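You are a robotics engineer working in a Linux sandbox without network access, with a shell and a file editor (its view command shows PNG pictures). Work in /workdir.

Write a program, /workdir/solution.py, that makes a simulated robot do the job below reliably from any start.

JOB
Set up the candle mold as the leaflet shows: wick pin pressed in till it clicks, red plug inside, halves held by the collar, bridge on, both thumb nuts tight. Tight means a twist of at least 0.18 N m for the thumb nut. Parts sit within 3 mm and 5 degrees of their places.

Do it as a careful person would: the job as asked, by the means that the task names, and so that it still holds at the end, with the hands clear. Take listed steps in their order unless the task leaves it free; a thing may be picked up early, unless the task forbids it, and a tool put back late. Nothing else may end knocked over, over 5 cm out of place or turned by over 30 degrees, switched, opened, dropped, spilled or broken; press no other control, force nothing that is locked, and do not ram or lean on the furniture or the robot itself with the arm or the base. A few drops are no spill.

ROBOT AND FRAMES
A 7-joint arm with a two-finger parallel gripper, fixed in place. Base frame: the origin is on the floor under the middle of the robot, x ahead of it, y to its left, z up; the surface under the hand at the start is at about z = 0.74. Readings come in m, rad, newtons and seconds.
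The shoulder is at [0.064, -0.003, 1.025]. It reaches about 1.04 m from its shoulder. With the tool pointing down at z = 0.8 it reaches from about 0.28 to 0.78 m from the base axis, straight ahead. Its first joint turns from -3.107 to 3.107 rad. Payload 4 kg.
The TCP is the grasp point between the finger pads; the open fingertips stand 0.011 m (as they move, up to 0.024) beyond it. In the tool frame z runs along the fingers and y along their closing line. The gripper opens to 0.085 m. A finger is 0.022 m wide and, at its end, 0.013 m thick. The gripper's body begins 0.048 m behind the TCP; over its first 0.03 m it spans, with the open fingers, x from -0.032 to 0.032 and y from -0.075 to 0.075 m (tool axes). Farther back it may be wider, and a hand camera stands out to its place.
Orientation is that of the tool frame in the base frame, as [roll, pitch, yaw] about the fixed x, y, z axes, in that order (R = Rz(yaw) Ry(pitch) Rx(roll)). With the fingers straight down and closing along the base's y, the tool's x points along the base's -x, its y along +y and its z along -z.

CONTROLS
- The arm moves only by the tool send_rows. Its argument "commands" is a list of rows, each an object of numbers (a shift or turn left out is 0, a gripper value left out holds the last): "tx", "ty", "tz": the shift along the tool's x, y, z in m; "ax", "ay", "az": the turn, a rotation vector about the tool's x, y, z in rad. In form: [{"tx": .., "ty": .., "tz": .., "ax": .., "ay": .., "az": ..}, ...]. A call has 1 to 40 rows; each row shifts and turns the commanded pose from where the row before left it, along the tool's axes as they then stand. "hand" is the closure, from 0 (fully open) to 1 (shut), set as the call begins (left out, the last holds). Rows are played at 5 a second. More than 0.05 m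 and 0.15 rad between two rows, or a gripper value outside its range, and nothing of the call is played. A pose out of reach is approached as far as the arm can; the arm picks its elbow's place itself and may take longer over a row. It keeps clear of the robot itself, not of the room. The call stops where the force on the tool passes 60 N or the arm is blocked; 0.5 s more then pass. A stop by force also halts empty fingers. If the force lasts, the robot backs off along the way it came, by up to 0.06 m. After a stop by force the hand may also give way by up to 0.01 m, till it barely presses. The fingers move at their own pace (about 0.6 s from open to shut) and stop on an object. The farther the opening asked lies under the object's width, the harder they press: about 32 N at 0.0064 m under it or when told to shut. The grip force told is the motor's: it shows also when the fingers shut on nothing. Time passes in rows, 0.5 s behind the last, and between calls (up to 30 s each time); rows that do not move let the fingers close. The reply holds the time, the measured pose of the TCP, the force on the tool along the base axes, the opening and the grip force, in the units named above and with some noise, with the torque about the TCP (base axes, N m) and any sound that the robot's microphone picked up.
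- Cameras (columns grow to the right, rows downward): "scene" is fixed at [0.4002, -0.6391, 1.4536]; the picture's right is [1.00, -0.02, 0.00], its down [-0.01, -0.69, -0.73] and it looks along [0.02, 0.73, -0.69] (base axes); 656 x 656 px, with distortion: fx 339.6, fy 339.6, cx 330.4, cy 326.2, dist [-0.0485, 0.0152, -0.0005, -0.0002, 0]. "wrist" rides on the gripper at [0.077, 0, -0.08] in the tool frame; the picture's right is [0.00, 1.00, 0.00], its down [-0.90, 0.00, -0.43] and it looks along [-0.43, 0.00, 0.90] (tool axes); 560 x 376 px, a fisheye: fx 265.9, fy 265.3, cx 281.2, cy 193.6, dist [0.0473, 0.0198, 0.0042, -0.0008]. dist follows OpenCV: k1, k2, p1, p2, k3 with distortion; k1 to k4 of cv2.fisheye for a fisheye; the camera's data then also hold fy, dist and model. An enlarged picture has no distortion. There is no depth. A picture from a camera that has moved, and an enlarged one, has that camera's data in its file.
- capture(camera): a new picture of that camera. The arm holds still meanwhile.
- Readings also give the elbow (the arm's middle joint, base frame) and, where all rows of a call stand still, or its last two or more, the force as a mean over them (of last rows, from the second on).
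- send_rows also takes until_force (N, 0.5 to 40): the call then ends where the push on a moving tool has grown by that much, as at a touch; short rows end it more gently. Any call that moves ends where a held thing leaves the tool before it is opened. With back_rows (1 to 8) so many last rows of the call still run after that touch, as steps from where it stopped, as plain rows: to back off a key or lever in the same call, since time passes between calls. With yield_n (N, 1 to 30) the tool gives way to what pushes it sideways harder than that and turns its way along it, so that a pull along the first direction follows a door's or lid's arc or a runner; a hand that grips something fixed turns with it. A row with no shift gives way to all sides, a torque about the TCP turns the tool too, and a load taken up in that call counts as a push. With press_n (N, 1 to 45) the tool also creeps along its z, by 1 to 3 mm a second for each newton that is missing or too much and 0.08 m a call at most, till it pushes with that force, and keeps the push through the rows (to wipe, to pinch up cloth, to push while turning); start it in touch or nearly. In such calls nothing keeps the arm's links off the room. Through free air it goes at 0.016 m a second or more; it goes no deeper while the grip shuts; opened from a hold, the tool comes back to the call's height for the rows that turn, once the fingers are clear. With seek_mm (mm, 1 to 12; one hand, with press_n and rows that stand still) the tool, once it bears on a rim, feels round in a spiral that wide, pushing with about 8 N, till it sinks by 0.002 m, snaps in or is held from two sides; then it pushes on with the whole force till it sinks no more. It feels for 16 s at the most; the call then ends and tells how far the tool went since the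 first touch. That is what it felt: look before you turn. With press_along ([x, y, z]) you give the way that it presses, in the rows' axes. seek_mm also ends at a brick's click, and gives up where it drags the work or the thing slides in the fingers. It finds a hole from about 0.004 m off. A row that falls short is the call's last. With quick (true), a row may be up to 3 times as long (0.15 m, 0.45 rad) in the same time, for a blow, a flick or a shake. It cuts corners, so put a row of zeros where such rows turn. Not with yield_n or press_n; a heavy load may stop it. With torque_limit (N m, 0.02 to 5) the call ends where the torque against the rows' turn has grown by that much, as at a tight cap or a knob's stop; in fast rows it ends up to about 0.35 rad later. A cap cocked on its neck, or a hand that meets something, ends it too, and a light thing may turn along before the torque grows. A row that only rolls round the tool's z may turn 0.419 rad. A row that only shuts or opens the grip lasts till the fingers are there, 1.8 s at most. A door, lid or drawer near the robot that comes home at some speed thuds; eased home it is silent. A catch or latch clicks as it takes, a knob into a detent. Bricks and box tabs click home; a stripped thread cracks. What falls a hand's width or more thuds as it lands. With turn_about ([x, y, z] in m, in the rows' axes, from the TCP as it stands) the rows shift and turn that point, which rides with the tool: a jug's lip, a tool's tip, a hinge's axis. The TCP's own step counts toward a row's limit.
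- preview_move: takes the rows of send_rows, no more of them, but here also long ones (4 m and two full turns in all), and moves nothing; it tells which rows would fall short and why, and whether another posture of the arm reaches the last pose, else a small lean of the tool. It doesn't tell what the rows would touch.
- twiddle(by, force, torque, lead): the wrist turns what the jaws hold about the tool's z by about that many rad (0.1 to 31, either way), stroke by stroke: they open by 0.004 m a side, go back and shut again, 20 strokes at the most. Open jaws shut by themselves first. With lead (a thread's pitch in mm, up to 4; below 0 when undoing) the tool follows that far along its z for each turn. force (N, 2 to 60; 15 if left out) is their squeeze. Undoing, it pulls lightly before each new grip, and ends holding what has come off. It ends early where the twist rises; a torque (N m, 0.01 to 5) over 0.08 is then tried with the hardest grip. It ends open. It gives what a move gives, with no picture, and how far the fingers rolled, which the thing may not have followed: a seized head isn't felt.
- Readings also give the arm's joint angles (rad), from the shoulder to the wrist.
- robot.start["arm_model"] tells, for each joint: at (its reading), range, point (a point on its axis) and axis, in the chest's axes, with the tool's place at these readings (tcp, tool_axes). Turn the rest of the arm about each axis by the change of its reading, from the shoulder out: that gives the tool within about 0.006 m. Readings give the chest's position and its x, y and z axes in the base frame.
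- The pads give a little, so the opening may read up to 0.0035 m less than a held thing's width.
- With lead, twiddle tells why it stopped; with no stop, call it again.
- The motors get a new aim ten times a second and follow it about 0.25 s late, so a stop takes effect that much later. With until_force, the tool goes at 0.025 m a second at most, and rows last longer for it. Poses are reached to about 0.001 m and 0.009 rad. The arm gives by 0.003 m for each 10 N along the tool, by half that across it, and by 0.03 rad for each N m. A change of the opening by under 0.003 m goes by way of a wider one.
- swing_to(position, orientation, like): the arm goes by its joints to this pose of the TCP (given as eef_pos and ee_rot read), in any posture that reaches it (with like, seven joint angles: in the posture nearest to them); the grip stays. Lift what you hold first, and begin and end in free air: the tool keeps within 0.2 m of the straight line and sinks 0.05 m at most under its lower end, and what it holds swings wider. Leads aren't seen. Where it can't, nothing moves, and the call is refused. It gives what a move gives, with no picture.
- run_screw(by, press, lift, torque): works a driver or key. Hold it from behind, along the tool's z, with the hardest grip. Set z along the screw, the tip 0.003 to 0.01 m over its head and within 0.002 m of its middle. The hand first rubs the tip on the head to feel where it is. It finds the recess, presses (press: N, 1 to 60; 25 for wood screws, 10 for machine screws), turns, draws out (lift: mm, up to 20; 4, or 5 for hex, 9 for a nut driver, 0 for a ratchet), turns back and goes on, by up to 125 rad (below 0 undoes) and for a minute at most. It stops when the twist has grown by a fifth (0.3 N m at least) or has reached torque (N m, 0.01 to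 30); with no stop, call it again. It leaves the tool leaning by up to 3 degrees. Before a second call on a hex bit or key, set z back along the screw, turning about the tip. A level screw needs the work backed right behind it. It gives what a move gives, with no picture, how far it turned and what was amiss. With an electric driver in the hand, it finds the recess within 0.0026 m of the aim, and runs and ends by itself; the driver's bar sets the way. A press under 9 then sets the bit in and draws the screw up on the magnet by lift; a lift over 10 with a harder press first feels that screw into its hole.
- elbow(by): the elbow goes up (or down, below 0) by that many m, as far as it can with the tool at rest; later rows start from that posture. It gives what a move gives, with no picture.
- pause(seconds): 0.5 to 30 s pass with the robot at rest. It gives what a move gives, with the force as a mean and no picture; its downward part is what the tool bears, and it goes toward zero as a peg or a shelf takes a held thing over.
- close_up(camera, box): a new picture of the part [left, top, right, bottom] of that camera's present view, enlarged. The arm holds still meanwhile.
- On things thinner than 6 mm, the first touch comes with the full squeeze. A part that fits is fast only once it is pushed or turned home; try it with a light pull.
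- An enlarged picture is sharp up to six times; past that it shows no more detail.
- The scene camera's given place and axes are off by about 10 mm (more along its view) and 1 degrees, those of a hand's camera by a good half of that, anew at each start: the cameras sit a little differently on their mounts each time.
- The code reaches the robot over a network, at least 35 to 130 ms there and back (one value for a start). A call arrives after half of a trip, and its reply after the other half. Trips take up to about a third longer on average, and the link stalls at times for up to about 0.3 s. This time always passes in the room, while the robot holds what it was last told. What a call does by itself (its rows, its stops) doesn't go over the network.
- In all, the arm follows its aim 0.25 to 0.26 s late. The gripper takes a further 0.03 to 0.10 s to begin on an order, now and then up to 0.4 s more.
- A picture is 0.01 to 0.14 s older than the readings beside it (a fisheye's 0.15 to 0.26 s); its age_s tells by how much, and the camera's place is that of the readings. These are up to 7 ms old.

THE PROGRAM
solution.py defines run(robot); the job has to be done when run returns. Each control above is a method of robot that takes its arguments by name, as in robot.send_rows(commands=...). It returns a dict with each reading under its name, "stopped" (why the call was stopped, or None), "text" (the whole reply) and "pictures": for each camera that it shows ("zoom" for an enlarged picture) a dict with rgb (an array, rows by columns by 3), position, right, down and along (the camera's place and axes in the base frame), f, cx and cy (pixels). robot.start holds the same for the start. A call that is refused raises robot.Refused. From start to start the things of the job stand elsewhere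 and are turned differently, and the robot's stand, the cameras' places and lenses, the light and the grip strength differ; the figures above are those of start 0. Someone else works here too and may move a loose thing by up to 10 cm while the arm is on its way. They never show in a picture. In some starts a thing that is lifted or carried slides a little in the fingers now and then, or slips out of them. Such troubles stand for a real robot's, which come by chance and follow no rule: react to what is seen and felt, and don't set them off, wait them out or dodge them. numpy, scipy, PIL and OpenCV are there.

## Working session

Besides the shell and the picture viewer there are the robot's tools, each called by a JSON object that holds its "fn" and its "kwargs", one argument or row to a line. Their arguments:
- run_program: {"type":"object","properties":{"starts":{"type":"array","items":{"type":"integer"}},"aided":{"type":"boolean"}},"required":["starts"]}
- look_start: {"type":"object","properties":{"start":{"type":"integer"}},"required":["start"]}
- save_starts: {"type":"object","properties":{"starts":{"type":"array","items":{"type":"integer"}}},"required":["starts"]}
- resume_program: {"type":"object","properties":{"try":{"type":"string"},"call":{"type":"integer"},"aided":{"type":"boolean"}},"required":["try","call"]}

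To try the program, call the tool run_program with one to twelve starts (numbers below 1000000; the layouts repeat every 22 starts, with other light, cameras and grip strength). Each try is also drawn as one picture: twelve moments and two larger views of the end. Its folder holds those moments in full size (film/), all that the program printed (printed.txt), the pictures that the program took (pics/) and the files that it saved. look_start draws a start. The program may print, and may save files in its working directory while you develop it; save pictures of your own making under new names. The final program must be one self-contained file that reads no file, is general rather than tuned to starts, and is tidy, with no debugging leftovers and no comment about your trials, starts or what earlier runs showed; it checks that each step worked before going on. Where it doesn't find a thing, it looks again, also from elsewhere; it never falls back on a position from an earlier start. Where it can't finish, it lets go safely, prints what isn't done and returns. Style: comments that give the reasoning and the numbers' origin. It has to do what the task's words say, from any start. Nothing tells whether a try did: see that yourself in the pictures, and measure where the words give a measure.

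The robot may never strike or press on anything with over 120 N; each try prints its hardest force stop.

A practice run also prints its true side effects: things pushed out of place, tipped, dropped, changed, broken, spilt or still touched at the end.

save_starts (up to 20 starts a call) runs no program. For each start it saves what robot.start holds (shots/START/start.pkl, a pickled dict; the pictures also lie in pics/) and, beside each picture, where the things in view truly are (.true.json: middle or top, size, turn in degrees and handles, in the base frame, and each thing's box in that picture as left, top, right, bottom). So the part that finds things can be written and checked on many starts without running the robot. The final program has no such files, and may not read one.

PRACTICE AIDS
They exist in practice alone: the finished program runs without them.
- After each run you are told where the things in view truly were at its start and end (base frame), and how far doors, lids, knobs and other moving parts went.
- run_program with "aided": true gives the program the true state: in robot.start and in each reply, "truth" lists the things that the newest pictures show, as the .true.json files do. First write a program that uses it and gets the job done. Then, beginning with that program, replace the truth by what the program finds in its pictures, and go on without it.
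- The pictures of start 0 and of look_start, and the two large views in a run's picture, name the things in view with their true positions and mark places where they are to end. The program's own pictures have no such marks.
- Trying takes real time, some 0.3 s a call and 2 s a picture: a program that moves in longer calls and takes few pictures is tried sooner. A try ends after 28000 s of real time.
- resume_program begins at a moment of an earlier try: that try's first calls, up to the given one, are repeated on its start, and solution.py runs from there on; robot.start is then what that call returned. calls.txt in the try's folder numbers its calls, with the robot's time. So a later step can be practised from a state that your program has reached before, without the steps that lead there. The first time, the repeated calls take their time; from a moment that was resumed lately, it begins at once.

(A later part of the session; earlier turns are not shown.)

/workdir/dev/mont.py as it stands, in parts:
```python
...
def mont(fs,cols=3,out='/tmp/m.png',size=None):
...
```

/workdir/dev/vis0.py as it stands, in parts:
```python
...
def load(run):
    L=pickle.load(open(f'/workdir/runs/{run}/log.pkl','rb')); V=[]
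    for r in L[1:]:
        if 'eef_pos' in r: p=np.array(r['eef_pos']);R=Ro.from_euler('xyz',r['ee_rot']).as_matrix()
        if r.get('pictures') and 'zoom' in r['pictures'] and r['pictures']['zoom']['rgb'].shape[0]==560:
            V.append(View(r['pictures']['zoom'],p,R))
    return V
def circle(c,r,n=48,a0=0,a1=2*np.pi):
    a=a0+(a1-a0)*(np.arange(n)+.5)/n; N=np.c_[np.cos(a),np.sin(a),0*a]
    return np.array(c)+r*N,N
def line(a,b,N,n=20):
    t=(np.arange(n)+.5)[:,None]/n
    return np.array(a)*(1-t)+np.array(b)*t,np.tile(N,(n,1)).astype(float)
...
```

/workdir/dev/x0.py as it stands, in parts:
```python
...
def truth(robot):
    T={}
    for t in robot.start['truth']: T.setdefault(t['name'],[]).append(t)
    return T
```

```bash
cd /workdir; cat runs/016_start2/printed.txt | cut -c1-300
```

```text
start 398.2 [0.6413 0.1665 0.941 ] [-0.2, 0.0, 0.1] [-0.02, 0.0, -0.02] 0.0422 0.0 ['mean force: [-0.19, -0.02, 0.64]']
   put [ 0.3  0.3 -0.6]
   TRUTH [('thumb nut', [0.54, 0.003, 0.748], -38.0), ('thumb nut', [0.64, 0.167, 0.856], -104.0), ('mold foot', [0.64, 0.219, 0.799], -90.0)]
grip 403.3 [0.6404 0.1675 0.877 ] [-1.6, -2.2, 0.2] [-0.14, 0.0, 0.04] 0.0277 27.7 ['mean force: [-1.06, -1.4, 0.21]']
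roll [0.6396 0.168  0.877 ] [3.136, 0.002, 1.496] [-0.04, -0.07, -0.04] 0.0277 27.9 None
   TRUTH [('thumb nut', [0.54, 0.003, 0.748], -38.0), ('thumb nut', [0.64, 0.167, 0.856], -18.0), ('mold foot', [0.64, 0.219, 0.799], -90.0)]
twiddle 0.05 421.1 [0.639  0.1672 0.8773] [0.4, -0.3, -0.6] [0.02, 0.01, -0.03] 0.0418 0.0 ['mean force: [-0.11, 0.05, 0.14]', 'fingers rolled: 1.152', 'strokes: 3', 'stopped: the twist at the wrist rose to the torque asked for']
   TRUTH [('thumb nut', [0.54, 0.003, 0.748], -38.0), ('thumb nut', [0.64, 0.167, 0.856], -86.0), ('mold foot', [0.64, 0.219, 0.799], -90.0)]
twiddle 0.10 432.0 [0.639  0.1673 0.8775] [0.1, -0.9, 0.1] [0.02, -0.02, 0.0] 0.0418 0.0 ['mean force: [0.31, 0.07, 0.0]', 'fingers rolled: 0.035', 'strokes: 2', 'stopped: the twist at the wrist rose to the torque asked for']
   TRUTH [('thumb nut', [0.54, 0.003, 0.748], -38.0), ('thumb nut', [0.64, 0.167, 0.856], -96.0), ('mold foot', [0.64, 0.219, 0.799], -90.0)]
twiddle 0.14 443.6 [0.639  0.1673 0.8776] [-0.4, 0.1, -0.3] [0.01, 0.01, 0.0] 0.0418 0.0 ['mean force: [-0.1, -0.2, -0.08]', 'fingers rolled: 0.035', 'strokes: 2', 'stopped: the twist at the wrist rose to the torque asked for']
   TRUTH [('thumb nut', [0.54, 0.003, 0.748], -38.0), ('thumb nut', [0.64, 0.167, 0.856], -99.0), ('mold foot', [0.64, 0.219, 0.799], -90.0)]
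twiddle 0.18 455.3 [0.6387 0.1674 0.8778] [-0.8, -0.2, 0.0] [-0.01, 0.0, -0.02] 0.0418 0.0 ['mean force: [-0.19, -0.03, -0.09]', 'fingers rolled: 0.017', 'strokes: 2', 'stopped: the twist at the wrist rose to the torque asked for']
   TRUTH [('thumb nut', [0.54, 0.003, 0.748], -38.0), ('thumb nut', [0.64, 0.167, 0.856], -108.0), ('mold foot', [0.64, 0.219, 0.799], -90.0)]
twiddle 0.22 466.6 [0.6386 0.1674 0.8778] [-1.2, 0.3, 0.3] [0.01, 0.01, 0.0] 0.0418 0.0 ['mean force: [-0.04, 0.07, -0.03]', 'fingers rolled: 0.035', 'strokes: 2', 'stopped: the twist at the wrist rose to the torque asked for']
   TRUTH [('thumb nut', [0.54, 0.003, 0.748], -38.0), ('thumb nut', [0.64, 0.167, 0.856], -109.0), ('mold foot', [0.64, 0.219, 0.799], -90.0)]
twiddle 0.26 477.9 [0.6382 0.1675 0.8779] [0.4, -0.4, 0.1] [0.03, -0.02, 0.0] 0.0422 0.1 ['mean force: [-0.36, 0.1, 0.07]', 'fingers rolled: 0.017', 'strokes: 2', 'stopped: the twist at the wrist rose to the torque asked for']
   TRUTH [('thumb nut', [0.54, 0.003, 0.748], -38.0), ('thumb nut', [0.64, 0.167, 0.856], -110.0), ('mold foot', [0.64, 0.219, 0.799], -90.0)]
twiddle 0.30 494.9 [0.6399 0.1674 0.8779] [-0.6, 1.0, -0.5] [0.02, 0.03, 0.02] 0.0416 0.0 ['mean force: [0.1, 0.16, 0.12]', 'fingers rolled: 2.007', 'strokes: 3']
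   TRUTH [('thumb nut', [0.54, 0.003, 0.748], -38.0), ('thumb nut', [0.64, 0.167, 0.856], -111.0), ('mold foot', [0.64, 0.219, 0.799], -90.0)]
twiddle 0.35 512.3 [0.6403 0.1676 0.8781] [-0.3, -0.4, -0.2] [0.03, 0.03, -0.01] 0.0421 0.0 ['mean force: [-0.1, -0.11, -0.13]', 'fingers rolled: 0.367', 'strokes: 2', 'stopped: the twist at the wrist rose to the torque asked for']
   TRUTH [('thumb nut', [0.54, 0.003, 0.748], -38.0), ('thumb nut', [0.64, 0.167, 0.856], -112.0), ('mold foot', [0.64, 0.219, 0.799], -90.0)]
```

```bash
cd /workdir; cat > dev/lay.py <<'EOF'
import json,glob,numpy as np
def layout(s):
    T={}
    for f in glob.glob(f'/workdir/shots/{s}/pics/*.true.json'):
        for t in json.load(open(f))['things']: T[(t['name'],tuple(t['centre']))]=t
    return list(T.values())
if __name__=='__main__':
  import matplotlib; 
EOF
cat > dev/lay.py <<'EOF'
import json,glob,numpy as np,cv2
def layout(s):
    T={}
    for f in glob.glob(f'/workdir/shots/{s}/pics/*.true.json'):
        for t in json.load(open(f))['things']: T[(t['name'],tuple(t['centre']))]=t
    return list(T.values())
if __name__=='__main__':
    from mont import mont
    ims=[]
    for s in range(22):
        L=layout(s); im=np.full((320,400,3),255,np.uint8)
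        px=lambda x,y:(int((0.65-y)*400),int((1.1-x)*400))
        cv2.circle(im,px(0.064,0),int(.706*400),(200,200,200),1)
        row=[]
        for t in L:
            c=t['centre'];a=np.radians(t['yaw']);d=np.array([np.cos(a),np.sin(a)]);n=np.array([-d[1],d[0]])
            P=[px(*(c[:2]+i*d*t['size'][0]/2+j*n*t['size'][1]/2)) for i,j in((1,1),(1,-1),(-1,-1),(-1,1))]
            col={'mold plug':(255,0,0),'mold half':(0,0,0),'mold collar':(200,200,0),'wick bridge':(90,90,90),'wick pin':(255,0,255),'thumb nut':(200,120,0),'mold foot':(0,0,255)}.get(t['name'],(0,180,0))
            cv2.polylines(im,[np.array(P)],True,col,1)
            if t['name']=='mold half': cv2.line(im,px(*c[:2]),px(*(c[:2]+d*.03)),col,1)
            if 'mold' in t['name'] or 'wick' in t['name'] or 'nut' in t['name']: row.append('%s(%.2f,%.2f r%.3f)'%(t['name'].split()[1][:4],c[0],c[1],np.hypot(c[0]-.064,c[1])))
        cv2.putText(im,str(s),(5,20),0,0.7,(0,0,0),2); cv2.rectangle(im,(0,0),(399,319),(0,0,0)); ims.append(im); print(s,' '.join(sorted(row)))
    mont(ims,5)
EOF
cd dev; python3 lay.py
```

```text
0 brid(0.69,-0.02 r0.629) coll(0.57,0.12 r0.521) half(0.50,0.28 r0.516) half(0.62,0.33 r0.647) nut(0.61,-0.05 r0.548) nut(0.64,-0.16 r0.599) pin(0.76,0.41 r0.805) plug(0.53,0.20 r0.509)
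1 brid(0.73,0.04 r0.669) coll(0.57,0.15 r0.533) foot(0.64,0.32 r0.659) half(0.50,0.26 r0.503) half(0.76,0.40 r0.805) nut(0.58,0.06 r0.523) nut(0.64,0.01 r0.577) pin(0.71,0.56 r0.852) plug(0.54,0.46 r0.664)
2 brid(0.74,0.09 r0.682) coll(0.52,0.14 r0.479) foot(0.64,0.22 r0.617) half(0.50,0.43 r0.607) half(0.77,0.28 r0.755) nut(0.54,0.00 r0.476) nut(0.62,-0.03 r0.557) pin(0.71,0.46 r0.790) plug(0.52,0.32 r0.556)
3 brid(0.77,0.04 r0.707) coll(0.55,0.15 r0.512) half(0.49,0.29 r0.516) half(0.68,0.08 r0.623) nut(0.64,-0.01 r0.579) nut(0.70,-0.06 r0.641) pin(0.76,0.46 r0.831) plug(0.55,0.41 r0.639)
4 brid(0.76,-0.12 r0.710) coll(0.56,0.00 r0.498) half(0.64,0.15 r0.590) half(0.86,0.32 r0.860) nut(0.60,-0.08 r0.542) nut(0.60,-0.17 r0.564) pin(0.81,0.36 r0.826) plug(0.62,0.29 r0.630)
5 brid(0.74,-0.04 r0.674) coll(0.54,0.07 r0.480) half(0.55,0.15 r0.509) half(0.66,0.32 r0.677) nut(0.63,-0.07 r0.575) nut(0.64,-0.14 r0.588) pin(0.76,0.41 r0.804) plug(0.56,0.32 r0.592)
6 brid(0.72,-0.17 r0.676) coll(0.53,-0.12 r0.482) foot(0.64,0.02 r0.576) half(0.47,0.07 r0.415) half(0.49,-0.03 r0.431) nut(0.58,-0.25 r0.574) nut(0.63,-0.14 r0.581) pin(0.71,0.26 r0.693) plug(0.60,0.23 r0.581)
7 brid(0.66,0.01 r0.599) coll(0.47,0.12 r0.419) foot(0.64,0.17 r0.601) half(0.55,0.46 r0.670) half(0.62,0.32 r0.644) nut(0.54,-0.06 r0.481) nut(0.65,-0.07 r0.594) pin(0.71,0.41 r0.762) plug(0.56,0.39 r0.629)
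8 brid(0.67,-0.09 r0.615) coll(0.58,0.02 r0.512) half(0.53,0.27 r0.535) half(0.61,0.38 r0.670) nut(0.51,-0.07 r0.448) nut(0.57,-0.10 r0.520) pin(0.76,0.31 r0.758) plug(0.57,0.14 r0.530)
9 brid(0.73,0.01 r0.662) coll(0.58,0.12 r0.535) half(0.61,0.45 r0.710) half(0.63,0.37 r0.676) nut(0.55,-0.07 r0.489) nut(0.70,-0.10 r0.640) pin(0.76,0.46 r0.831) plug(0.55,0.36 r0.609)
10 brid(0.73,-0.07 r0.670) coll(0.46,0.11 r0.412) foot(0.64,0.12 r0.588) half(0.63,0.37 r0.673) half(0.73,0.09 r0.674) nut(0.58,-0.12 r0.527) nut(0.63,-0.13 r0.583) pin(0.71,0.36 r0.737) plug(0.53,0.23 r0.524)
11 brid(0.75,0.04 r0.683) coll(0.48,0.09 r0.430) foot(0.64,0.17 r0.601) half(0.67,0.33 r0.693) half(0.75,0.17 r0.705) nut(0.56,0.00 r0.495) nut(0.64,0.03 r0.579) pin(0.71,0.41 r0.762) plug(0.43,0.20 r0.416)
12 brid(0.77,-0.04 r0.704) coll(0.52,-0.07 r0.462) foot(0.64,0.02 r0.576) half(0.47,0.10 r0.419) half(0.75,0.08 r0.693) nut(0.59,-0.20 r0.565) nut(0.61,-0.26 r0.605) pin(0.71,0.26 r0.693) plug(0.56,0.14 r0.515)
13 brid(0.71,-0.05 r0.645) coll(0.44,-0.01 r0.376) foot(0.64,0.12 r0.588) half(0.44,0.35 r0.514) half(0.74,0.13 r0.690) nut(0.42,-0.12 r0.378) nut(0.72,-0.14 r0.666) pin(0.71,0.36 r0.737) plug(0.46,0.17 r0.429)
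14 brid(0.75,-0.02 r0.690) coll(0.53,-0.03 r0.466) half(0.59,0.39 r0.654) half(0.76,0.14 r0.711) nut(0.63,0.01 r0.564) nut(0.76,-0.14 r0.712) pin(0.71,0.41 r0.762) plug(0.55,0.32 r0.580)
15 brid(0.74,-0.03 r0.679) coll(0.56,0.03 r0.500) foot(0.69,0.12 r0.637) half(0.59,0.41 r0.661) half(0.66,0.24 r0.637) nut(0.53,-0.07 r0.472) nut(0.63,-0.07 r0.575) pin(0.76,0.36 r0.781) plug(0.46,0.25 r0.474)
16 brid(0.68,-0.13 r0.634) coll(0.45,-0.00 r0.390) foot(0.64,0.07 r0.580) half(0.51,0.19 r0.487) half(0.73,-0.02 r0.668) nut(0.64,-0.25 r0.629) nut(0.67,-0.19 r0.635) pin(0.71,0.31 r0.713) plug(0.52,0.08 r0.467)
17 brid(0.71,-0.09 r0.652) coll(0.51,0.01 r0.447) foot(0.64,0.07 r0.580) half(0.47,0.28 r0.491) half(0.63,0.29 r0.635) nut(0.52,-0.08 r0.460) nut(0.57,-0.14 r0.530) pin(0.71,0.31 r0.713) plug(0.58,0.19 r0.555)
18 brid(0.70,-0.13 r0.653) coll(0.51,-0.06 r0.452) foot(0.64,0.02 r0.576) half(0.64,0.23 r0.619) half(0.65,0.33 r0.671) nut(0.51,-0.24 r0.505) nut(0.64,-0.31 r0.656) pin(0.71,0.26 r0.693) plug(0.46,0.13 r0.417)
19 brid(0.68,-0.10 r0.620) coll(0.54,-0.13 r0.491) foot(0.64,0.07 r0.580) half(0.47,0.10 r0.421) half(0.52,0.19 r0.492) nut(0.52,-0.24 r0.517) nut(0.69,-0.20 r0.652) pin(0.71,0.31 r0.713) plug(0.61,0.22 r0.585)
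20 brid(0.71,0.12 r0.658) coll(0.60,0.13 r0.555) half(0.49,0.38 r0.571) half(0.54,0.21 r0.517) nut(0.53,0.04 r0.467) nut(0.59,0.06 r0.526) pin(0.71,0.56 r0.852) plug(0.45,0.47 r0.602)
21 brid(0.76,-0.13 r0.703) coll(0.62,-0.02 r0.559) half(0.71,0.28 r0.708) half(0.77,0.12 r0.720) nut(0.49,-0.01 r0.428) nut(0.54,-0.09 r0.486) pin(0.71,0.36 r0.737) plug(0.50,0.17 r0.474)
```

View /tmp/m.png

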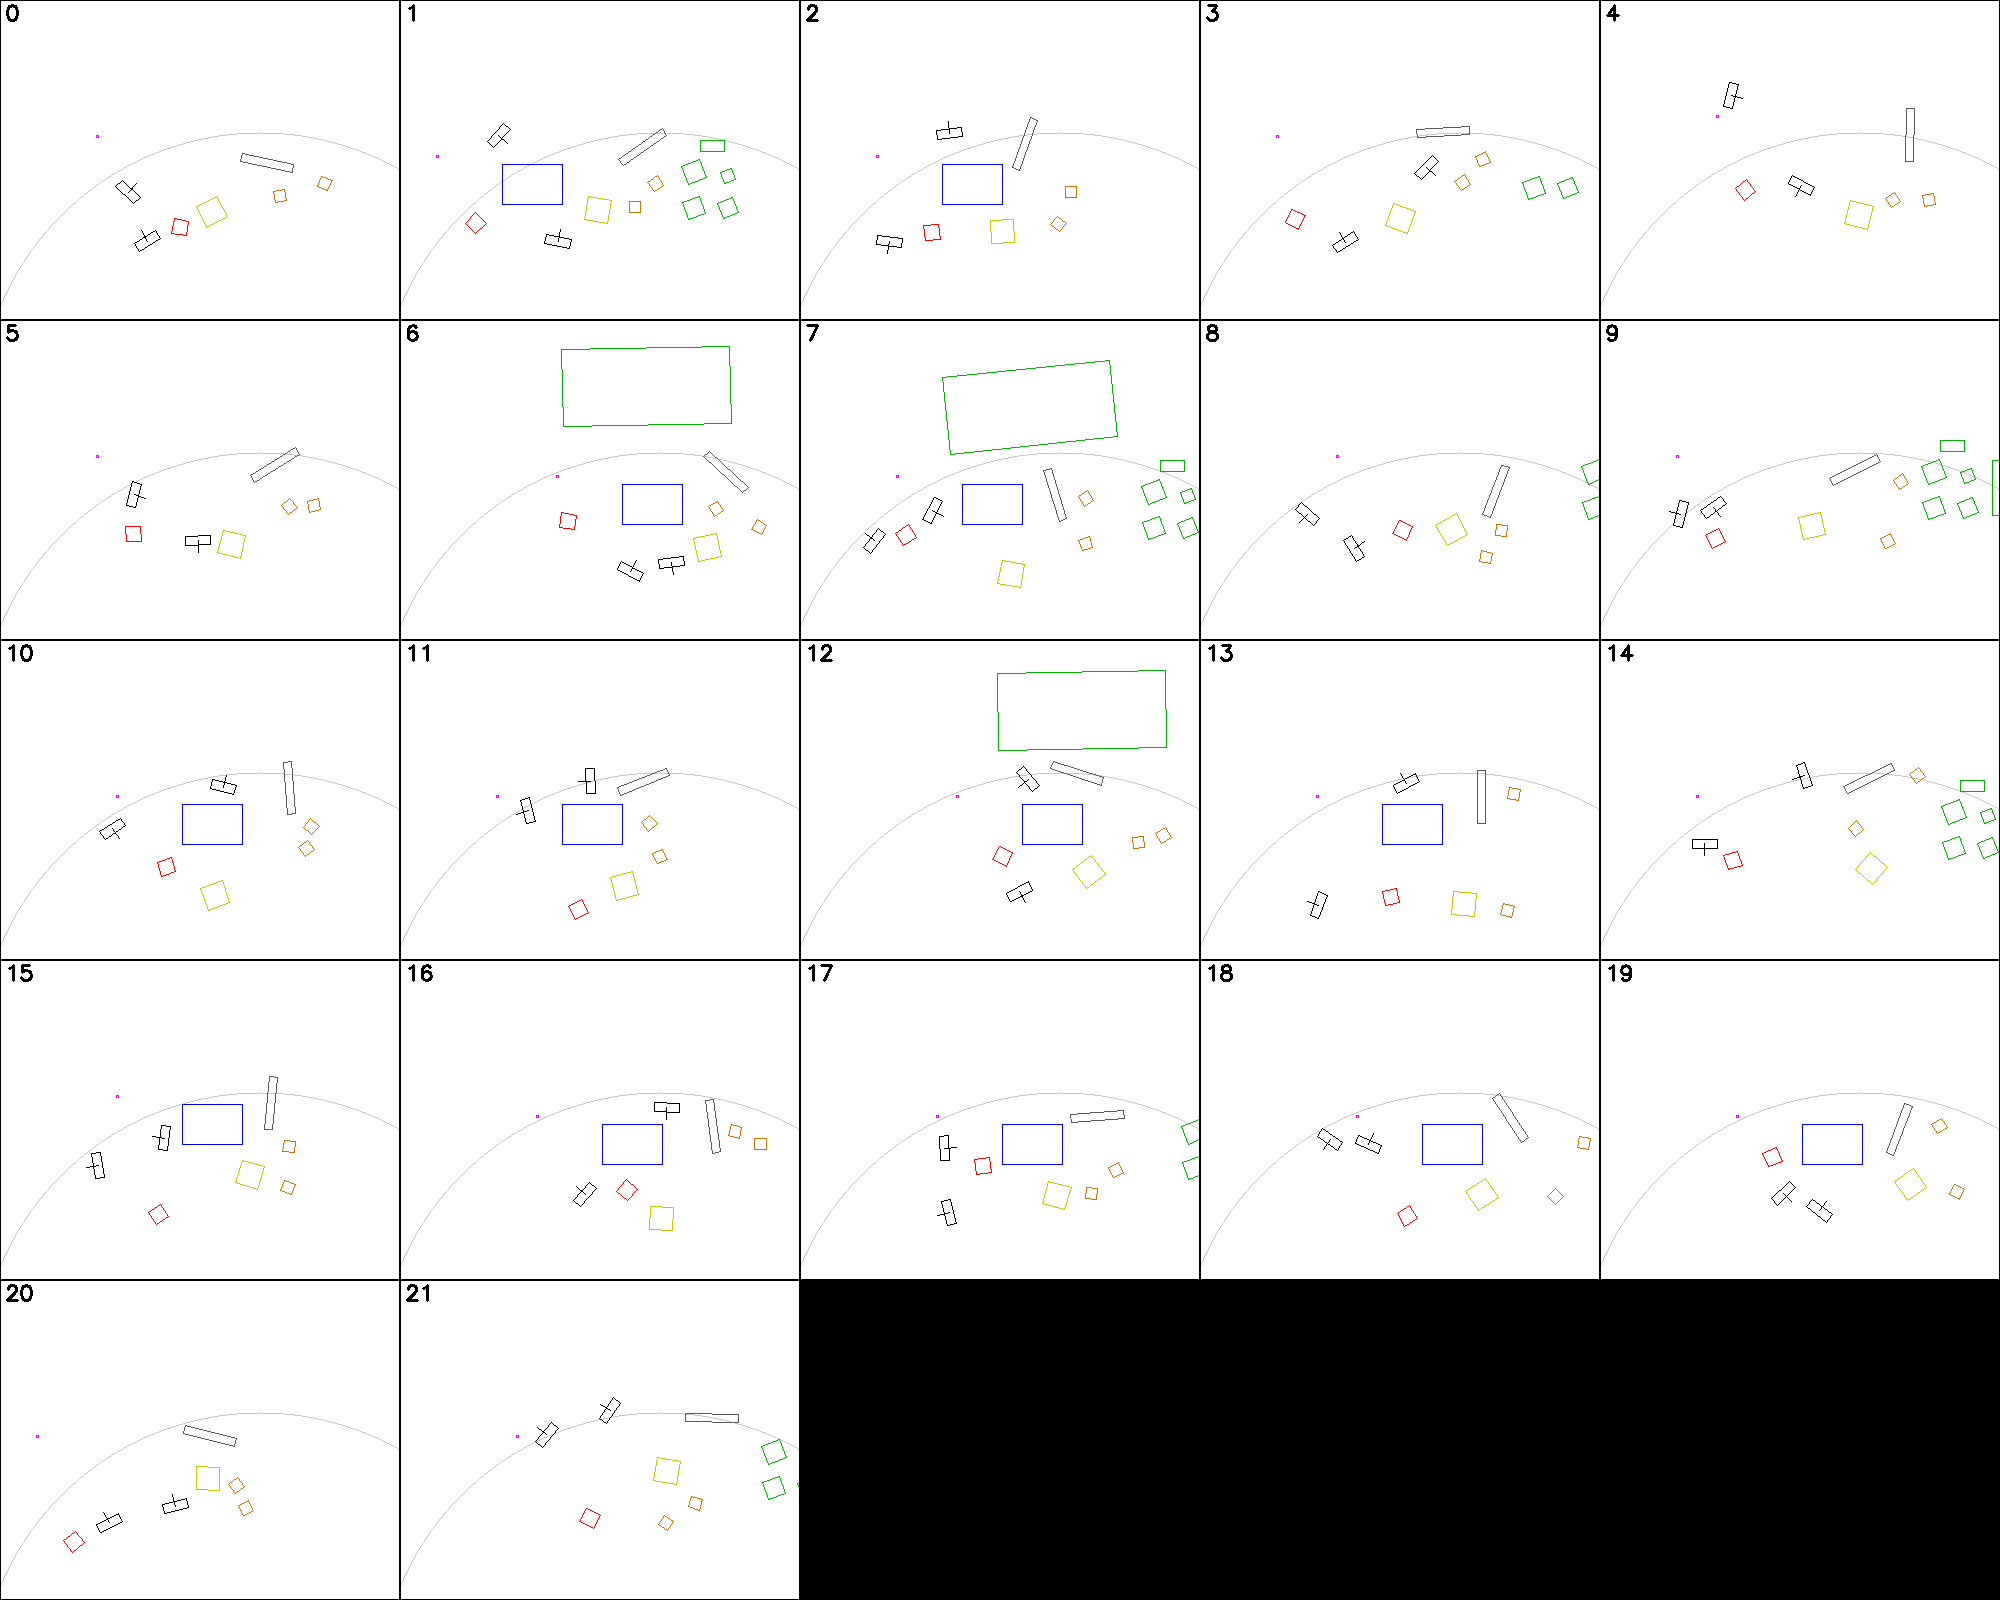

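```bash
cd /workdir/dev; cat > t1.py <<'EOF'
import pickle,numpy as np
from scipy.spatial.transform import Rotation as Ro
np.set_printoptions(precision=4,suppress=True,linewidth=200)
s=pickle.load(open('../shots/0/start.pkl','rb')); print(s.keys()); print(s['arm_model']); print({k:v for k,v in s['pictures']['wrist'].items() if k!='rgb'})
for i in range(22):
    s=pickle.load(open(f'../shots/{i}/start.pkl','rb')); m=s['arm_model']
    J=m['joints'] if 'joints' in m else m[list(m)[0]]
    print(i,s['chest position'],np.array(s['chest axes'])[0],s['eef_pos'],s['joint angles'],s['pictures']['wrist']['f'],s['pictures']['wrist']['cx'],s['pictures']['wrist']['dist'][:2], J[1]['point'] if isinstance(J,list) else J)
EOF
python3 t1.py | cut -c1-1500
```

```text
dict_keys(['stopped', 'text', 't', 'eef_pos', 'ee_rot', 'ft_force', 'moment', 'gripper_width', 'grip_force', 'joint angles', 'elbow', 'chest position', 'chest axes', 'pictures', 'arm_model'])
{'at': [0.89274, 0.32323, -0.02286, 1.66557, 0.00803, 1.15279, 2.22355], 'range': [[-3.05433, 3.05433], [-2.19911, 2.19911], [-3.05433, 3.05433], [0.03491, 2.53073], [-3.05433, 3.05433], [-2.04204, 2.04204], [-3.05433, 3.05433]], 'point': [[0.06, 0.0, -0.1284], [0.0642, -0.0034, 0.0], [0.1111, 0.0447, 0.1995], [0.1479, 0.1006, 0.399], [0.2586, 0.2558, 0.3145], [0.3173, 0.3327, 0.2715], [0.3172, 0.3329, 0.104]], 'axis': [[0.0, 0.0, 1.0], [-0.7787, 0.6273, 0.0], [-0.1992, -0.2473, -0.9482], [-0.7922, 0.6102, 0.0073], [-0.5554, -0.7258, 0.4058], [-0.7942, 0.6077, 0.0], [-0.0001, -0.0001, 1.0]], 'slides': [False, False, False, False, False, False, False], 'tcp': [0.3172, 0.3329, -0.038], 'tool_axes': [[-1.0, 0.0005, -0.0001], [0.0005, 1.0, 0.0001], [0.0001, 0.0001, -1.0]]}
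{'position': array([0.2408, 0.3326, 1.0662]), 'right': array([ 0.    ,  1.    , -0.0012]), 'down': array([0.9031, 0.0006, 0.4295]), 'along': array([ 0.4295, -0.0011, -0.9031]), 'f': 265.9, 'cx': 281.2, 'cy': 193.6, 'fy': 265.3, 'dist': array([ 0.0473,  0.0198,  0.0042, -0.0008]), 'model': 'fisheye', 'age_s': 0.167}Traceback (most recent call last):
  File "/workdir/dev/t1.py", line 8, in <module>
    print(i,s['chest position'],np.array(s['chest axes'])[0],s['eef_pos'],s['joint angles'],s['pictures']['wrist']['f'],s['pictures']['wrist']['cx'],s['pictures']['wrist']['dist'][:2], J[1]['point'] if isinstance(J,list) else J)
                                                                                                                                                                                         ~~~~^^^^^^^^^
TypeError: 'float' object is not subscriptable
```

```bash
cd /workdir/dev; cat > t1.py <<'EOF'
import pickle,numpy as np
from scipy.spatial.transform import Rotation as Ro
np.set_printoptions(precision=4,suppress=True,linewidth=200)
for i in range(22):
    s=pickle.load(open(f'../shots/{i}/start.pkl','rb')); m=s['arm_model']; P=np.array(m['point']); w=s['pictures']['wrist']
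    R=Ro.from_euler('xyz',s['ee_rot']).as_matrix(); C=np.array([w['right'],w['down'],w['along']]).T
    print(i,s['chest position'],np.array(s['chest axes'])[0],P[1],np.linalg.norm(P[3]-P[1]).round(4),np.linalg.norm(P[5]-P[3]).round(4),np.linalg.norm(P[5]-m['tcp']).round(4),s['eef_pos'],s['joint angles'][6],w['f'],w['cx'],R.T@(w['position']-s['eef_pos']),Ro.from_matrix(R.T@C).as_euler('xyz'))
EOF
python3 t1.py | cut -c1-1500
```

```text
0 [0.0, 0.0001, 1.0247] [ 1.     -0.0004  0.    ] [ 0.0642 -0.0034  0.    ] 0.4207 0.3144 0.3095 [0.3175, 0.3326, 0.987] 2.224 265.9 281.2 [ 0.0767 -0.     -0.0792] [-0.4439 -0.0016  1.5702]
1 [0.0001, -0.0, 1.0248] [ 1.     -0.0004  0.    ] [ 0.0574 -0.0047  0.    ] 0.4208 0.3144 0.3095 [0.4756, 0.0811, 1.0489] 2.541 265.9 281.2 [ 0.0775 -0.     -0.0794] [-0.4456 -0.0003  1.5725]
2 [-0.0, -0.0, 1.0247] [ 1.     -0.0004  0.    ] [ 0.0617 -0.0051  0.    ] 0.4207 0.3144 0.3095 [0.4786, 0.2573, 1.004] 2.44 265.9 281.2 [ 0.0773  0.     -0.0796] [-0.4453  0.0009  1.5704]
3 [0.0001, -0.0001, 1.0248] [ 1.     -0.0004  0.    ] [ 0.058 -0.005  0.   ] 0.4207 0.3145 0.3095 [0.3889, -0.2453, 1.0874] -2.417 265.9 281.2 [ 0.0772  0.0005 -0.0793] [-0.444   0.0005  1.5706]
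4 [0.0001, -0.0001, 1.0249] [ 1.     -0.0004  0.    ] [ 0.0638 -0.0038  0.    ] 0.4208 0.3145 0.3095 [0.3406, 0.3086, 1.0885] 2.299 265.9 281.2 [ 0.0766  0.0007 -0.0795] [-0.4443  0.0006  1.5733]
5 [0.0, 0.0001, 1.0247] [1. 0. 0.] [ 0.0628 -0.0046  0.    ] 0.4208 0.3144 0.3095 [0.3961, 0.2605, 1.0893] 2.445 265.9 281.2 [ 0.0765 -0.0001 -0.0793] [-0.4463 -0.0006  1.5699]
6 [-0.0, 0.0002, 1.0246] [ 1.     -0.0004  0.    ] [ 0.0572 -0.0046  0.    ] 0.4208 0.3144 0.3095 [0.5352, 0.0189, 1.0171] 2.655 265.9 281.2 [ 0.0772  0.0002 -0.0796] [-0.4437 -0.0006  1.5698]
7 [0.0, 0.0001, 1.0248] [ 1.     -0.0004  0.    ] [ 0.061  -0.0053  0.    ] 0.4208 0.3144 0.3095 [0.5215, -0.1369, 0.9946] -2.527 265.9 281.2 [ 0.0775  0.0002 -0.0794] [-0.445   0.0012  1.5726]
8 [-0.0, -0.0001, 1.0247] [ 1.     -0.0004  0.    ] [ 0.0581 -0.005   0.    ] 0.4208 0.3145 0.3095 [0.4613, -0.2875, 1.0407] -2.361 265.9 281.2 [ 0.077   0.0007 -0.0793] [-0.4452  0.0003  1.571 ]
9 [-0.0001, -0.0001, 1.0248] [ 1.     -0.0004  0.    ] [ 0.0598 -0.0054  0.    ] 0.4208 0.3144 0.3095 [0.5041, -0.2031, 1.0231] -2.456 265.9 281.2 [ 0.0774 -0.0003 -0.0794] [-0.4451 -0.0001  1.5704]
10 [0.0001, 0.0, 1.0247] [ 1.     -0.0004  0.    ] [ 0.0601 -0.0054  0.    ] 0.4208 0.3144 0.3095 [0.4581, 0.2079, 1.0344] 2.409 265.9 281.2 [ 0.0765  0.0001 -0.0798] [-0.4441  0.0001  1.5712]
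11 [0.0, -0.0001, 1.0248] [ 1.     -0.0004  0.    ] [ 0.0634 -0.0042  0.    ] 0.4208 0.3145 0.3095 [0.4381, 0.3214, 1.0525] 2.429 265.9 281.2 [ 0.077   0.0006 -0.0793] [-0.4462  0.0003  1.573 ]
12 [-0.0002, -0.0001, 1.025] [ 1.     -0.0004  0.    ] [ 0.0577 -0.0049  0.    ] 0.4208 0.3144 0.3095 [0.5337, 0.052, 1.0082] 2.615 265.9 281.2 [ 0.0762  0.0002 -0.0794] [-0.4445 -0.0014  1.5709]
13 [-0.0002, 0.0002, 1.0248] [ 1.     -0.0004  0.    ] [ 0.0628 -0.0046  0.    ] 0.4208 0.3144 0.3095 [0.4512, 0.3031, 0.9932] 2.409 265.9 281.2 [ 0.0763 -0.0003 -0.0795] [-0.4441  0.0007  1.5707]
14 [0.0, -0.0001, 1.0248] [ 1.     -0.0004  0.    ] [ 0.0608 -0.0053  0.    ] 0.4208 0.3144 0.3095 [0.4423, -0.1257, 1.0398] -2.656 265.9 281.2 [ 0.077  -0.0004 -0.0791] [-0.4447 -0.0003  1.5708]
15 [0.0001, 0.0001, 1.0247] [ 1.     -0.0004  0.    ] [ 0.058 -0.005  0.   ] 0.4208 0.3145 0.3095 [0.4375, 0.1415, 1.0535] 2.416 265.9 281.2 [ 0.076   0.0007 -0.0771] [-0.4454  0.      1.5719]
16 [-0.0001, -0.0, 1.0248] [ 1.     -0.0004  0.    ] [ 0.0566 -0.0042  0.    ] 0.4208 0.3144 0.3095 [0.4588, 0.0317, 1.0547] 2.695 265.9 281.2 [ 0.0767 -0.0004 -0.0795] [-0.4457  0.0005  1.5722]
17 [0.0001, -0.0001, 1.0247] [ 1.     -0.0004  0.    ] [ 0.0615 -0.0052  0.    ] 0.4208 0.3144 0.3095 [0.5156, -0.1014, 1.0319] -2.623 265.9 281.2 [ 0.0763  0.0002 -0.0793] [-0.4439 -0.0009  1.5718]
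18 [-0.0, 0.0001, 1.0248] [ 1.     -0.0004  0.    ] [ 0.0588 -0.0052  0.    ] 0.4208 0.3144 0.3095 [0.3991, -0.2223, 0.9862] -2.402 265.9 281.2 [ 0.0777 -0.     -0.0793] [-0.4451 -0.0006  1.5731]
19 [0.0001, -0.0002, 1.0248] [ 1.     -0.0004  0.    ] [ 0.0628 -0.0046  0.    ] 0.4208 0.3144 0.3095 [0.4571, 0.2943, 1.052] 2.449 265.9 281.2 [ 0.0765  0.0001 -0.079 ] [-0.4441 -0.0001  1.5698]
20 [-0.0, -0.0001, 1.0249] [ 1.     -0.0004  0.    ] [ 0.0644 -0.0031  0.    ] 0.4208 0.3144 0.3095 [0.2981, 0.3499, 1.0736] 2.164 265.9 281.2 [ 0.0767  0.0006 -0.0793] [-0.4437  0.0009  1.5729]
21 [0.0002, 0.0001, 1.0248] [ 1.     -0.0004  0.    ] [ 0.0589 -0.0053  0.    ] 0.4208 0.3145 0.3095 [0.4116, -0.2238, 1.0919] -2.45 265.9 281.2 [ 0.0772  0.0001 -0.0797] [-0.445   0.0008  1.5712]
```

```bash
cd /workdir/dev; df -h . | tail -1; cat > p1_base.py <<'EOF'
"""Sets up the candle mold: pin, plug, two halves, collar, bridge, two thumb nuts."""
import cv2
import numpy as np
from scipy.optimize import least_squares
from scipy.spatial.transform import Rotation

X, Y, Z = np.eye(3)


# ---------------------------------------------------------------- poses (4 x 4)

def pose(at=(0, 0, 0), turn=(0, 0, 0)):
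    """The pose with its origin at `at`, turned by a rotation vector."""
    T = np.eye(4)
    T[:3, :3], T[:3, 3] = Rotation.from_rotvec(turn).as_matrix(), at
    return T


def placed(T, at):
    """The pose turned like T with its origin at `at`."""
    return pose(at - T[:3, 3]) @ T


def apply(T, points):
    return points @ T[:3, :3].T + T[:3, 3]


def rotvec(T):
    return Rotation.from_matrix(T[:3, :3]).as_rotvec()


inv, norm = np.linalg.inv, np.linalg.norm


def hand(yaw, tilt=0.0):
    """Fingers down with the camera towards `yaw`; a tilt leans their tips that way too."""
    return pose(turn=yaw * Z) @ pose(turn=np.pi * X) @ pose(turn=tilt * Y)


def heading(T):
    """The yaw of a hand pose, read off its closing line, which a tilt leaves alone."""
    return np.arctan2(T[0, 1], -T[1, 1])


def wrap(angle):
    return (angle + np.pi) % (2 * np.pi) - np.pi


# ---------------------------------------------------------------- the arm

# From the arm model: first axis at shoulder height; upper arm, forearm, wrist to TCP.
SHOULDER, UPPER, FORE, WRIST = np.array([0.06, 0.0, 1.025]), 0.4208, 0.3144, 0.3095
REACH = 0.728           # the stretched arm's 0.735 m, less a slightly bent elbow
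OPEN = 0.085


def azimuth(point):
    return np.arctan2(point[1], point[0] - SHOULDER[0])


def posture(T):
    """Shoulder-to-wrist span, bend of the wrist and last joint for a pose, elbow up."""
    wrist = T[:3, 3] - WRIST * T[:3, 2]
    span, az = norm(wrist - SHOULDER), azimuth(wrist)
    elbow = np.arccos(np.clip((span**2 - UPPER**2 - FORE**2) / (2 * UPPER * FORE), -1, 1))
    rise = np.arcsin((wrist - SHOULDER)[2] / span) - np.arctan2(
        UPPER * np.sin(elbow), FORE + UPPER * np.cos(elbow))
    forearm = np.array([np.cos(rise) * np.cos(az), np.cos(rise) * np.sin(az), np.sin(rise)])
    hinge = np.cross(forearm, T[:3, 2])
    bend = np.arccos(forearm @ T[:3, 2]) * np.sign(hinge @ [-np.sin(az), np.cos(az), 0])
    return span, bend, np.arctan2(hinge @ T[:3, 0], -hinge @ T[:3, 1])


def reachable(T):
    """Within reach, the wrist bent clear of its flip, the joints short of their stops."""
    span, bend, roll = posture(T)
    return 0.27 < span < REACH and 0.3 < bend < 2.0 and abs(roll) < 2.85


def drawn_in(T):
    """T, moved towards the robot as far as it lies out of reach."""
    arm = T[:3, 3] - WRIST * T[:3, 2] - SHOULDER
    over = norm(arm[:2]) - np.sqrt((REACH - 0.002)**2 - arm[2]**2)
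    return pose(-max(over, 0) * arm * [1, 1, 0] / norm(arm[:2])) @ T


def fingertip(width):
    """How far the tips stand beyond the TCP: they swing on links 57.5 mm long."""
    return -0.033 + np.sqrt(0.0575**2 - (width / 2 - 0.0057)**2)


class Arm:
    def __init__(self, robot):
        self.robot = robot
        self.read(robot.start if "eef_pos" in robot.start else robot.pause(seconds=0.5))

    def read(self, reply):
        self.reply, self.width = reply, reply["gripper_width"]
        self.tool = pose(reply["eef_pos"], Rotation.from_euler("xyz", reply["ee_rot"]).as_rotvec())
        return reply

    def go(self, *way, step=0.04, still=0, **options):
        """Straight lines through the poses; `still` rows of rest follow. Tells why it stopped."""
        rows, now = [], self.tool
        for goal in way:
            shift, turn = goal[:3, 3] - now[:3, 3], rotvec(inv(now) @ goal)
            count = int(max(norm(shift) / step, norm(turn) / 0.14)) + 1
            for _ in range(count):
                row = [*(shift / count @ now[:3, :3]), *(turn / count)]
                rows.append(dict(zip(("tx", "ty", "tz", "ax", "ay", "az"), map(float, row))))
                now = now @ pose(row[:3], row[3:])
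        rows += [{"tx": 0.0}] * still
        for first in range(0, len(rows), 40):
            if self.read(self.robot.send_rows(commands=rows[first:first + 40], **options))["stopped"]:
                return self.reply["stopped"]
        return None

    def sweep(self, start, goal):
        """Poses from start to goal that turn the way which keeps the last joint off its stop."""
        wanted = (posture(goal)[2] - self.reply["joint angles"][6]
                  + azimuth(goal[:3, 3]) - azimuth(start[:3, 3]))
        swing = wanted + wrap(heading(goal) - heading(start) - wanted)
        rest = rotvec(inv(start) @ pose(turn=-swing * Z) @ goal)
        shift = goal[:3, 3] - start[:3, 3]
        count = int(max(norm(shift) / 0.04, (abs(swing) + norm(rest)) / 0.135)) + 1
        return [drawn_in(placed(pose(turn=t * swing * Z) @ start @ pose(turn=t * rest),
                                start[:3, 3] + t * shift))
                for t in np.arange(1, count + 1) / count]

    def grip(self, width):
        self.go(still=3, hand=closure(width))


def closure(width):
    return float(np.clip(1 - width / OPEN, 0, 1))


# ---------------------------------------------------------------- the hand's camera

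MOUNT = pose([0.077, 0, -0.0794]) @ pose(turn=np.pi / 2 * Z) @ pose(turn=-0.445 * X)


def looking_at(point, distance, yaw, tilt):
    """The hand pose that shows a point 0.15 rad above the picture's middle, clear of the fingers."""
    T = hand(yaw, tilt)
    return placed(T, point - apply(T @ MOUNT, distance * np.array([0, -0.149, 0.989])))


class View:
    """One picture, with the camera's pose as reported and the tool's pose at that moment."""

    def __init__(self, picture, tool):
        self.rgb = cv2.GaussianBlur(picture["rgb"].astype(np.float32), (0, 0), 0.8)
        axes = np.array([picture[k] for k in ("right", "down", "along")]).T
        self.reported = pose(picture["position"], Rotation.from_matrix(axes).as_rotvec())
        self.tool, self.fisheye = tool, picture.get("dist")
        self.focal = np.array([picture["f"], picture.get("fy", picture["f"])])
        self.middle = np.array([picture["cx"], picture["cy"]])

    def project(self, points):
        """Pixels of points given in the camera's frame."""
        flat = points[..., :2] / np.maximum(points[..., 2:], 1e-3)
        if self.fisheye is not None:
            r = norm(flat, axis=-1, keepdims=True) + 1e-9
            angle = np.arctan(r)
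            flat = flat / r * angle * np.polyval([*self.fisheye[::-1], 1], angle**2)
        return self.middle + self.focal * flat
EOF
cat > devlog.py <<'EOF'


# ---- dev only
import pickle as _pk, time as _tm, traceback as _tb
np.set_printoptions(precision=4, suppress=True, linewidth=200)
class _Proxy:
    def __init__(s, robot):
        s._r=robot; s.start=robot.start; s.Refused=robot.Refused; s.log=[]; s._add('start',{},robot.start)
    def _add(s,name,kw,r):
        r=dict(r); r['pictures']={k:{**v,'rgb':cv2.imencode('.png',v['rgb'])[1]} for k,v in (r.get('pictures') or {}).items()}
        s.log.append((name,kw,r))
    def __getattr__(s,name):
        f=getattr(s._r,name)
        def call(**kw):
            r=f(**kw); s._add(name,kw,r)
            if 'out of reach' in r['text'] or 'heard' in r['text']: print('  [%d t=%s]'%(len(s.log)-1,r.get('t')),[l[:150] for l in r['text'].split('\n') if 'reach' in l or 'heard' in l])
            return r
        return call
    def note(s,*a): s.log.append(('note',a,{}))
_run=run
def run(robot):
    p=_Proxy(robot)
    try: _run(p)
    finally: _pk.dump(p.log,open('log.pkl','wb'))
EOF
cat > c1.py <<'EOF'
def run(robot):
    arm=Arm(robot); lens=View(robot.start['pictures']['wrist'],arm.tool); truth={}
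    def wide(tag):
        r=robot.capture(camera='wrist'); robot.note(tag); truth.update({(t['name'],tuple(t['centre'])):t for t in r['truth']})
    def zoom(P,size,tag):
        c=apply(inv(arm.tool@MOUNT),P); uv=lens.project(c); h=np.clip(266*size/norm(c)/2,47,187)
        uv=np.clip(uv,h,np.array([560,376])-h); robot.close_up(camera='wrist',box=[int(b) for b in (*(uv-h),*(uv+h))]); robot.note(tag)
    def travel(T,**kw):
        if not reachable(T): print('unreachable',T[:3,3],posture(T))
        hi=lambda A: placed(A,np.array([*A[:2,3],max(A[2,3],0.905)]))
        s=arm.go(drawn_in(hi(arm.tool)),*arm.sweep(hi(arm.tool),hi(T)),T,still=2,**kw)
        print(s,np.round((arm.tool-T)[:3,3]*1e3,1),np.round(posture(T),2),np.round(arm.reply['joint angles'],2))
    def above(az,r,h,tilt=0.35):
        T=hand(az,tilt); return placed(T,np.array([SHOULDER[0]+r*np.cos(az),r*np.sin(az),0.74+h])-(T@MOUNT)[:3,3])
    travel(above(0.25,0.5,0.42),hand=0.0); wide('first')
    F=np.array([t['centre'] for t in truth.values() if t['name']=='mold foot'][0]); F[2]=0.78; az=azimuth(F)
    for rel,tilt in ((-2.2,-0.35),(-1.2,0),(0,0.45),(1.2,0),(2.2,-0.35)):
        travel(looking_at(F,0.23,az+rel,tilt)); zoom(F,0.22,'calib')
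    for r,offs in ((0.68,(0.22,0,-0.22)),(0.46,(-0.2,0,0.2))):
        for o in offs:
            travel(above(az+o/0.6,r,0.33)); wide('survey')
    L=sorted(truth.values(),key=lambda t:-azimuth(t['centre']))
    for t in L:
        P=np.array(t['centre']); a=azimuth(P); n=t['name']
        if n=='wick pin':
            for rel in (1.6,2.5):
                travel(drawn_in(looking_at(P+0.01*Z,0.2,a+rel,-0.55 if rel>2 else -0.3))); zoom(P+0.01*Z,0.14,n)
        elif n in('mold plug','mold half','mold collar','wick bridge','thumb nut'):
            P[2]=t['foot_top_z'][1]
            for tilt in (0,0.2,0.4,0.6):
                T=placed(hand(a+(0 if tilt else 0.8),tilt),np.array([*P[:2],0.90]))
                if reachable(T): break
            travel(drawn_in(T)); zoom(P,0.19 if 'bridge' in n else 0.10,n)
EOF
cat p1_base.py c1.py devlog.py > ../solution.py; python3 -c "
exec(open('../solution.py').read())
print(MOUNT, Rotation.from_matrix(MOUNT[:3,:3]).as_euler('xyz'))
import pickle
for i in (0,3): 
    s=pickle.load(open(f'../shots/{i}/start.pkl','rb')); T=pose(s['eef_pos'], Rotation.from_euler('xyz', s['ee_rot']).as_rotvec()); print(posture(T),s['joint angles'],heading(T))
"
```

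```text
/dev/vda        252G  1.8G   80G   3% /
[[ 0.     -0.9026 -0.4305  0.077 ]
 [ 1.      0.      0.      0.    ]
 [ 0.     -0.4305  0.9026 -0.0794]
 [ 0.      0.      0.      1.    ]] [-0.445   0.      1.5708]
(np.float64(0.5005570489507174), np.float64(1.1523615695761547), np.float64(2.229309956794029)) [0.892, 0.323, -0.023, 1.665, 0.009, 1.154, 2.224] 3.141
(np.float64(0.5538219112651461), np.float64(1.4521768461130153), np.float64(-2.501079817935233)) [-0.389, 0.236, 0.335, 1.463, -0.077, 1.456, -2.417] 3.141
```

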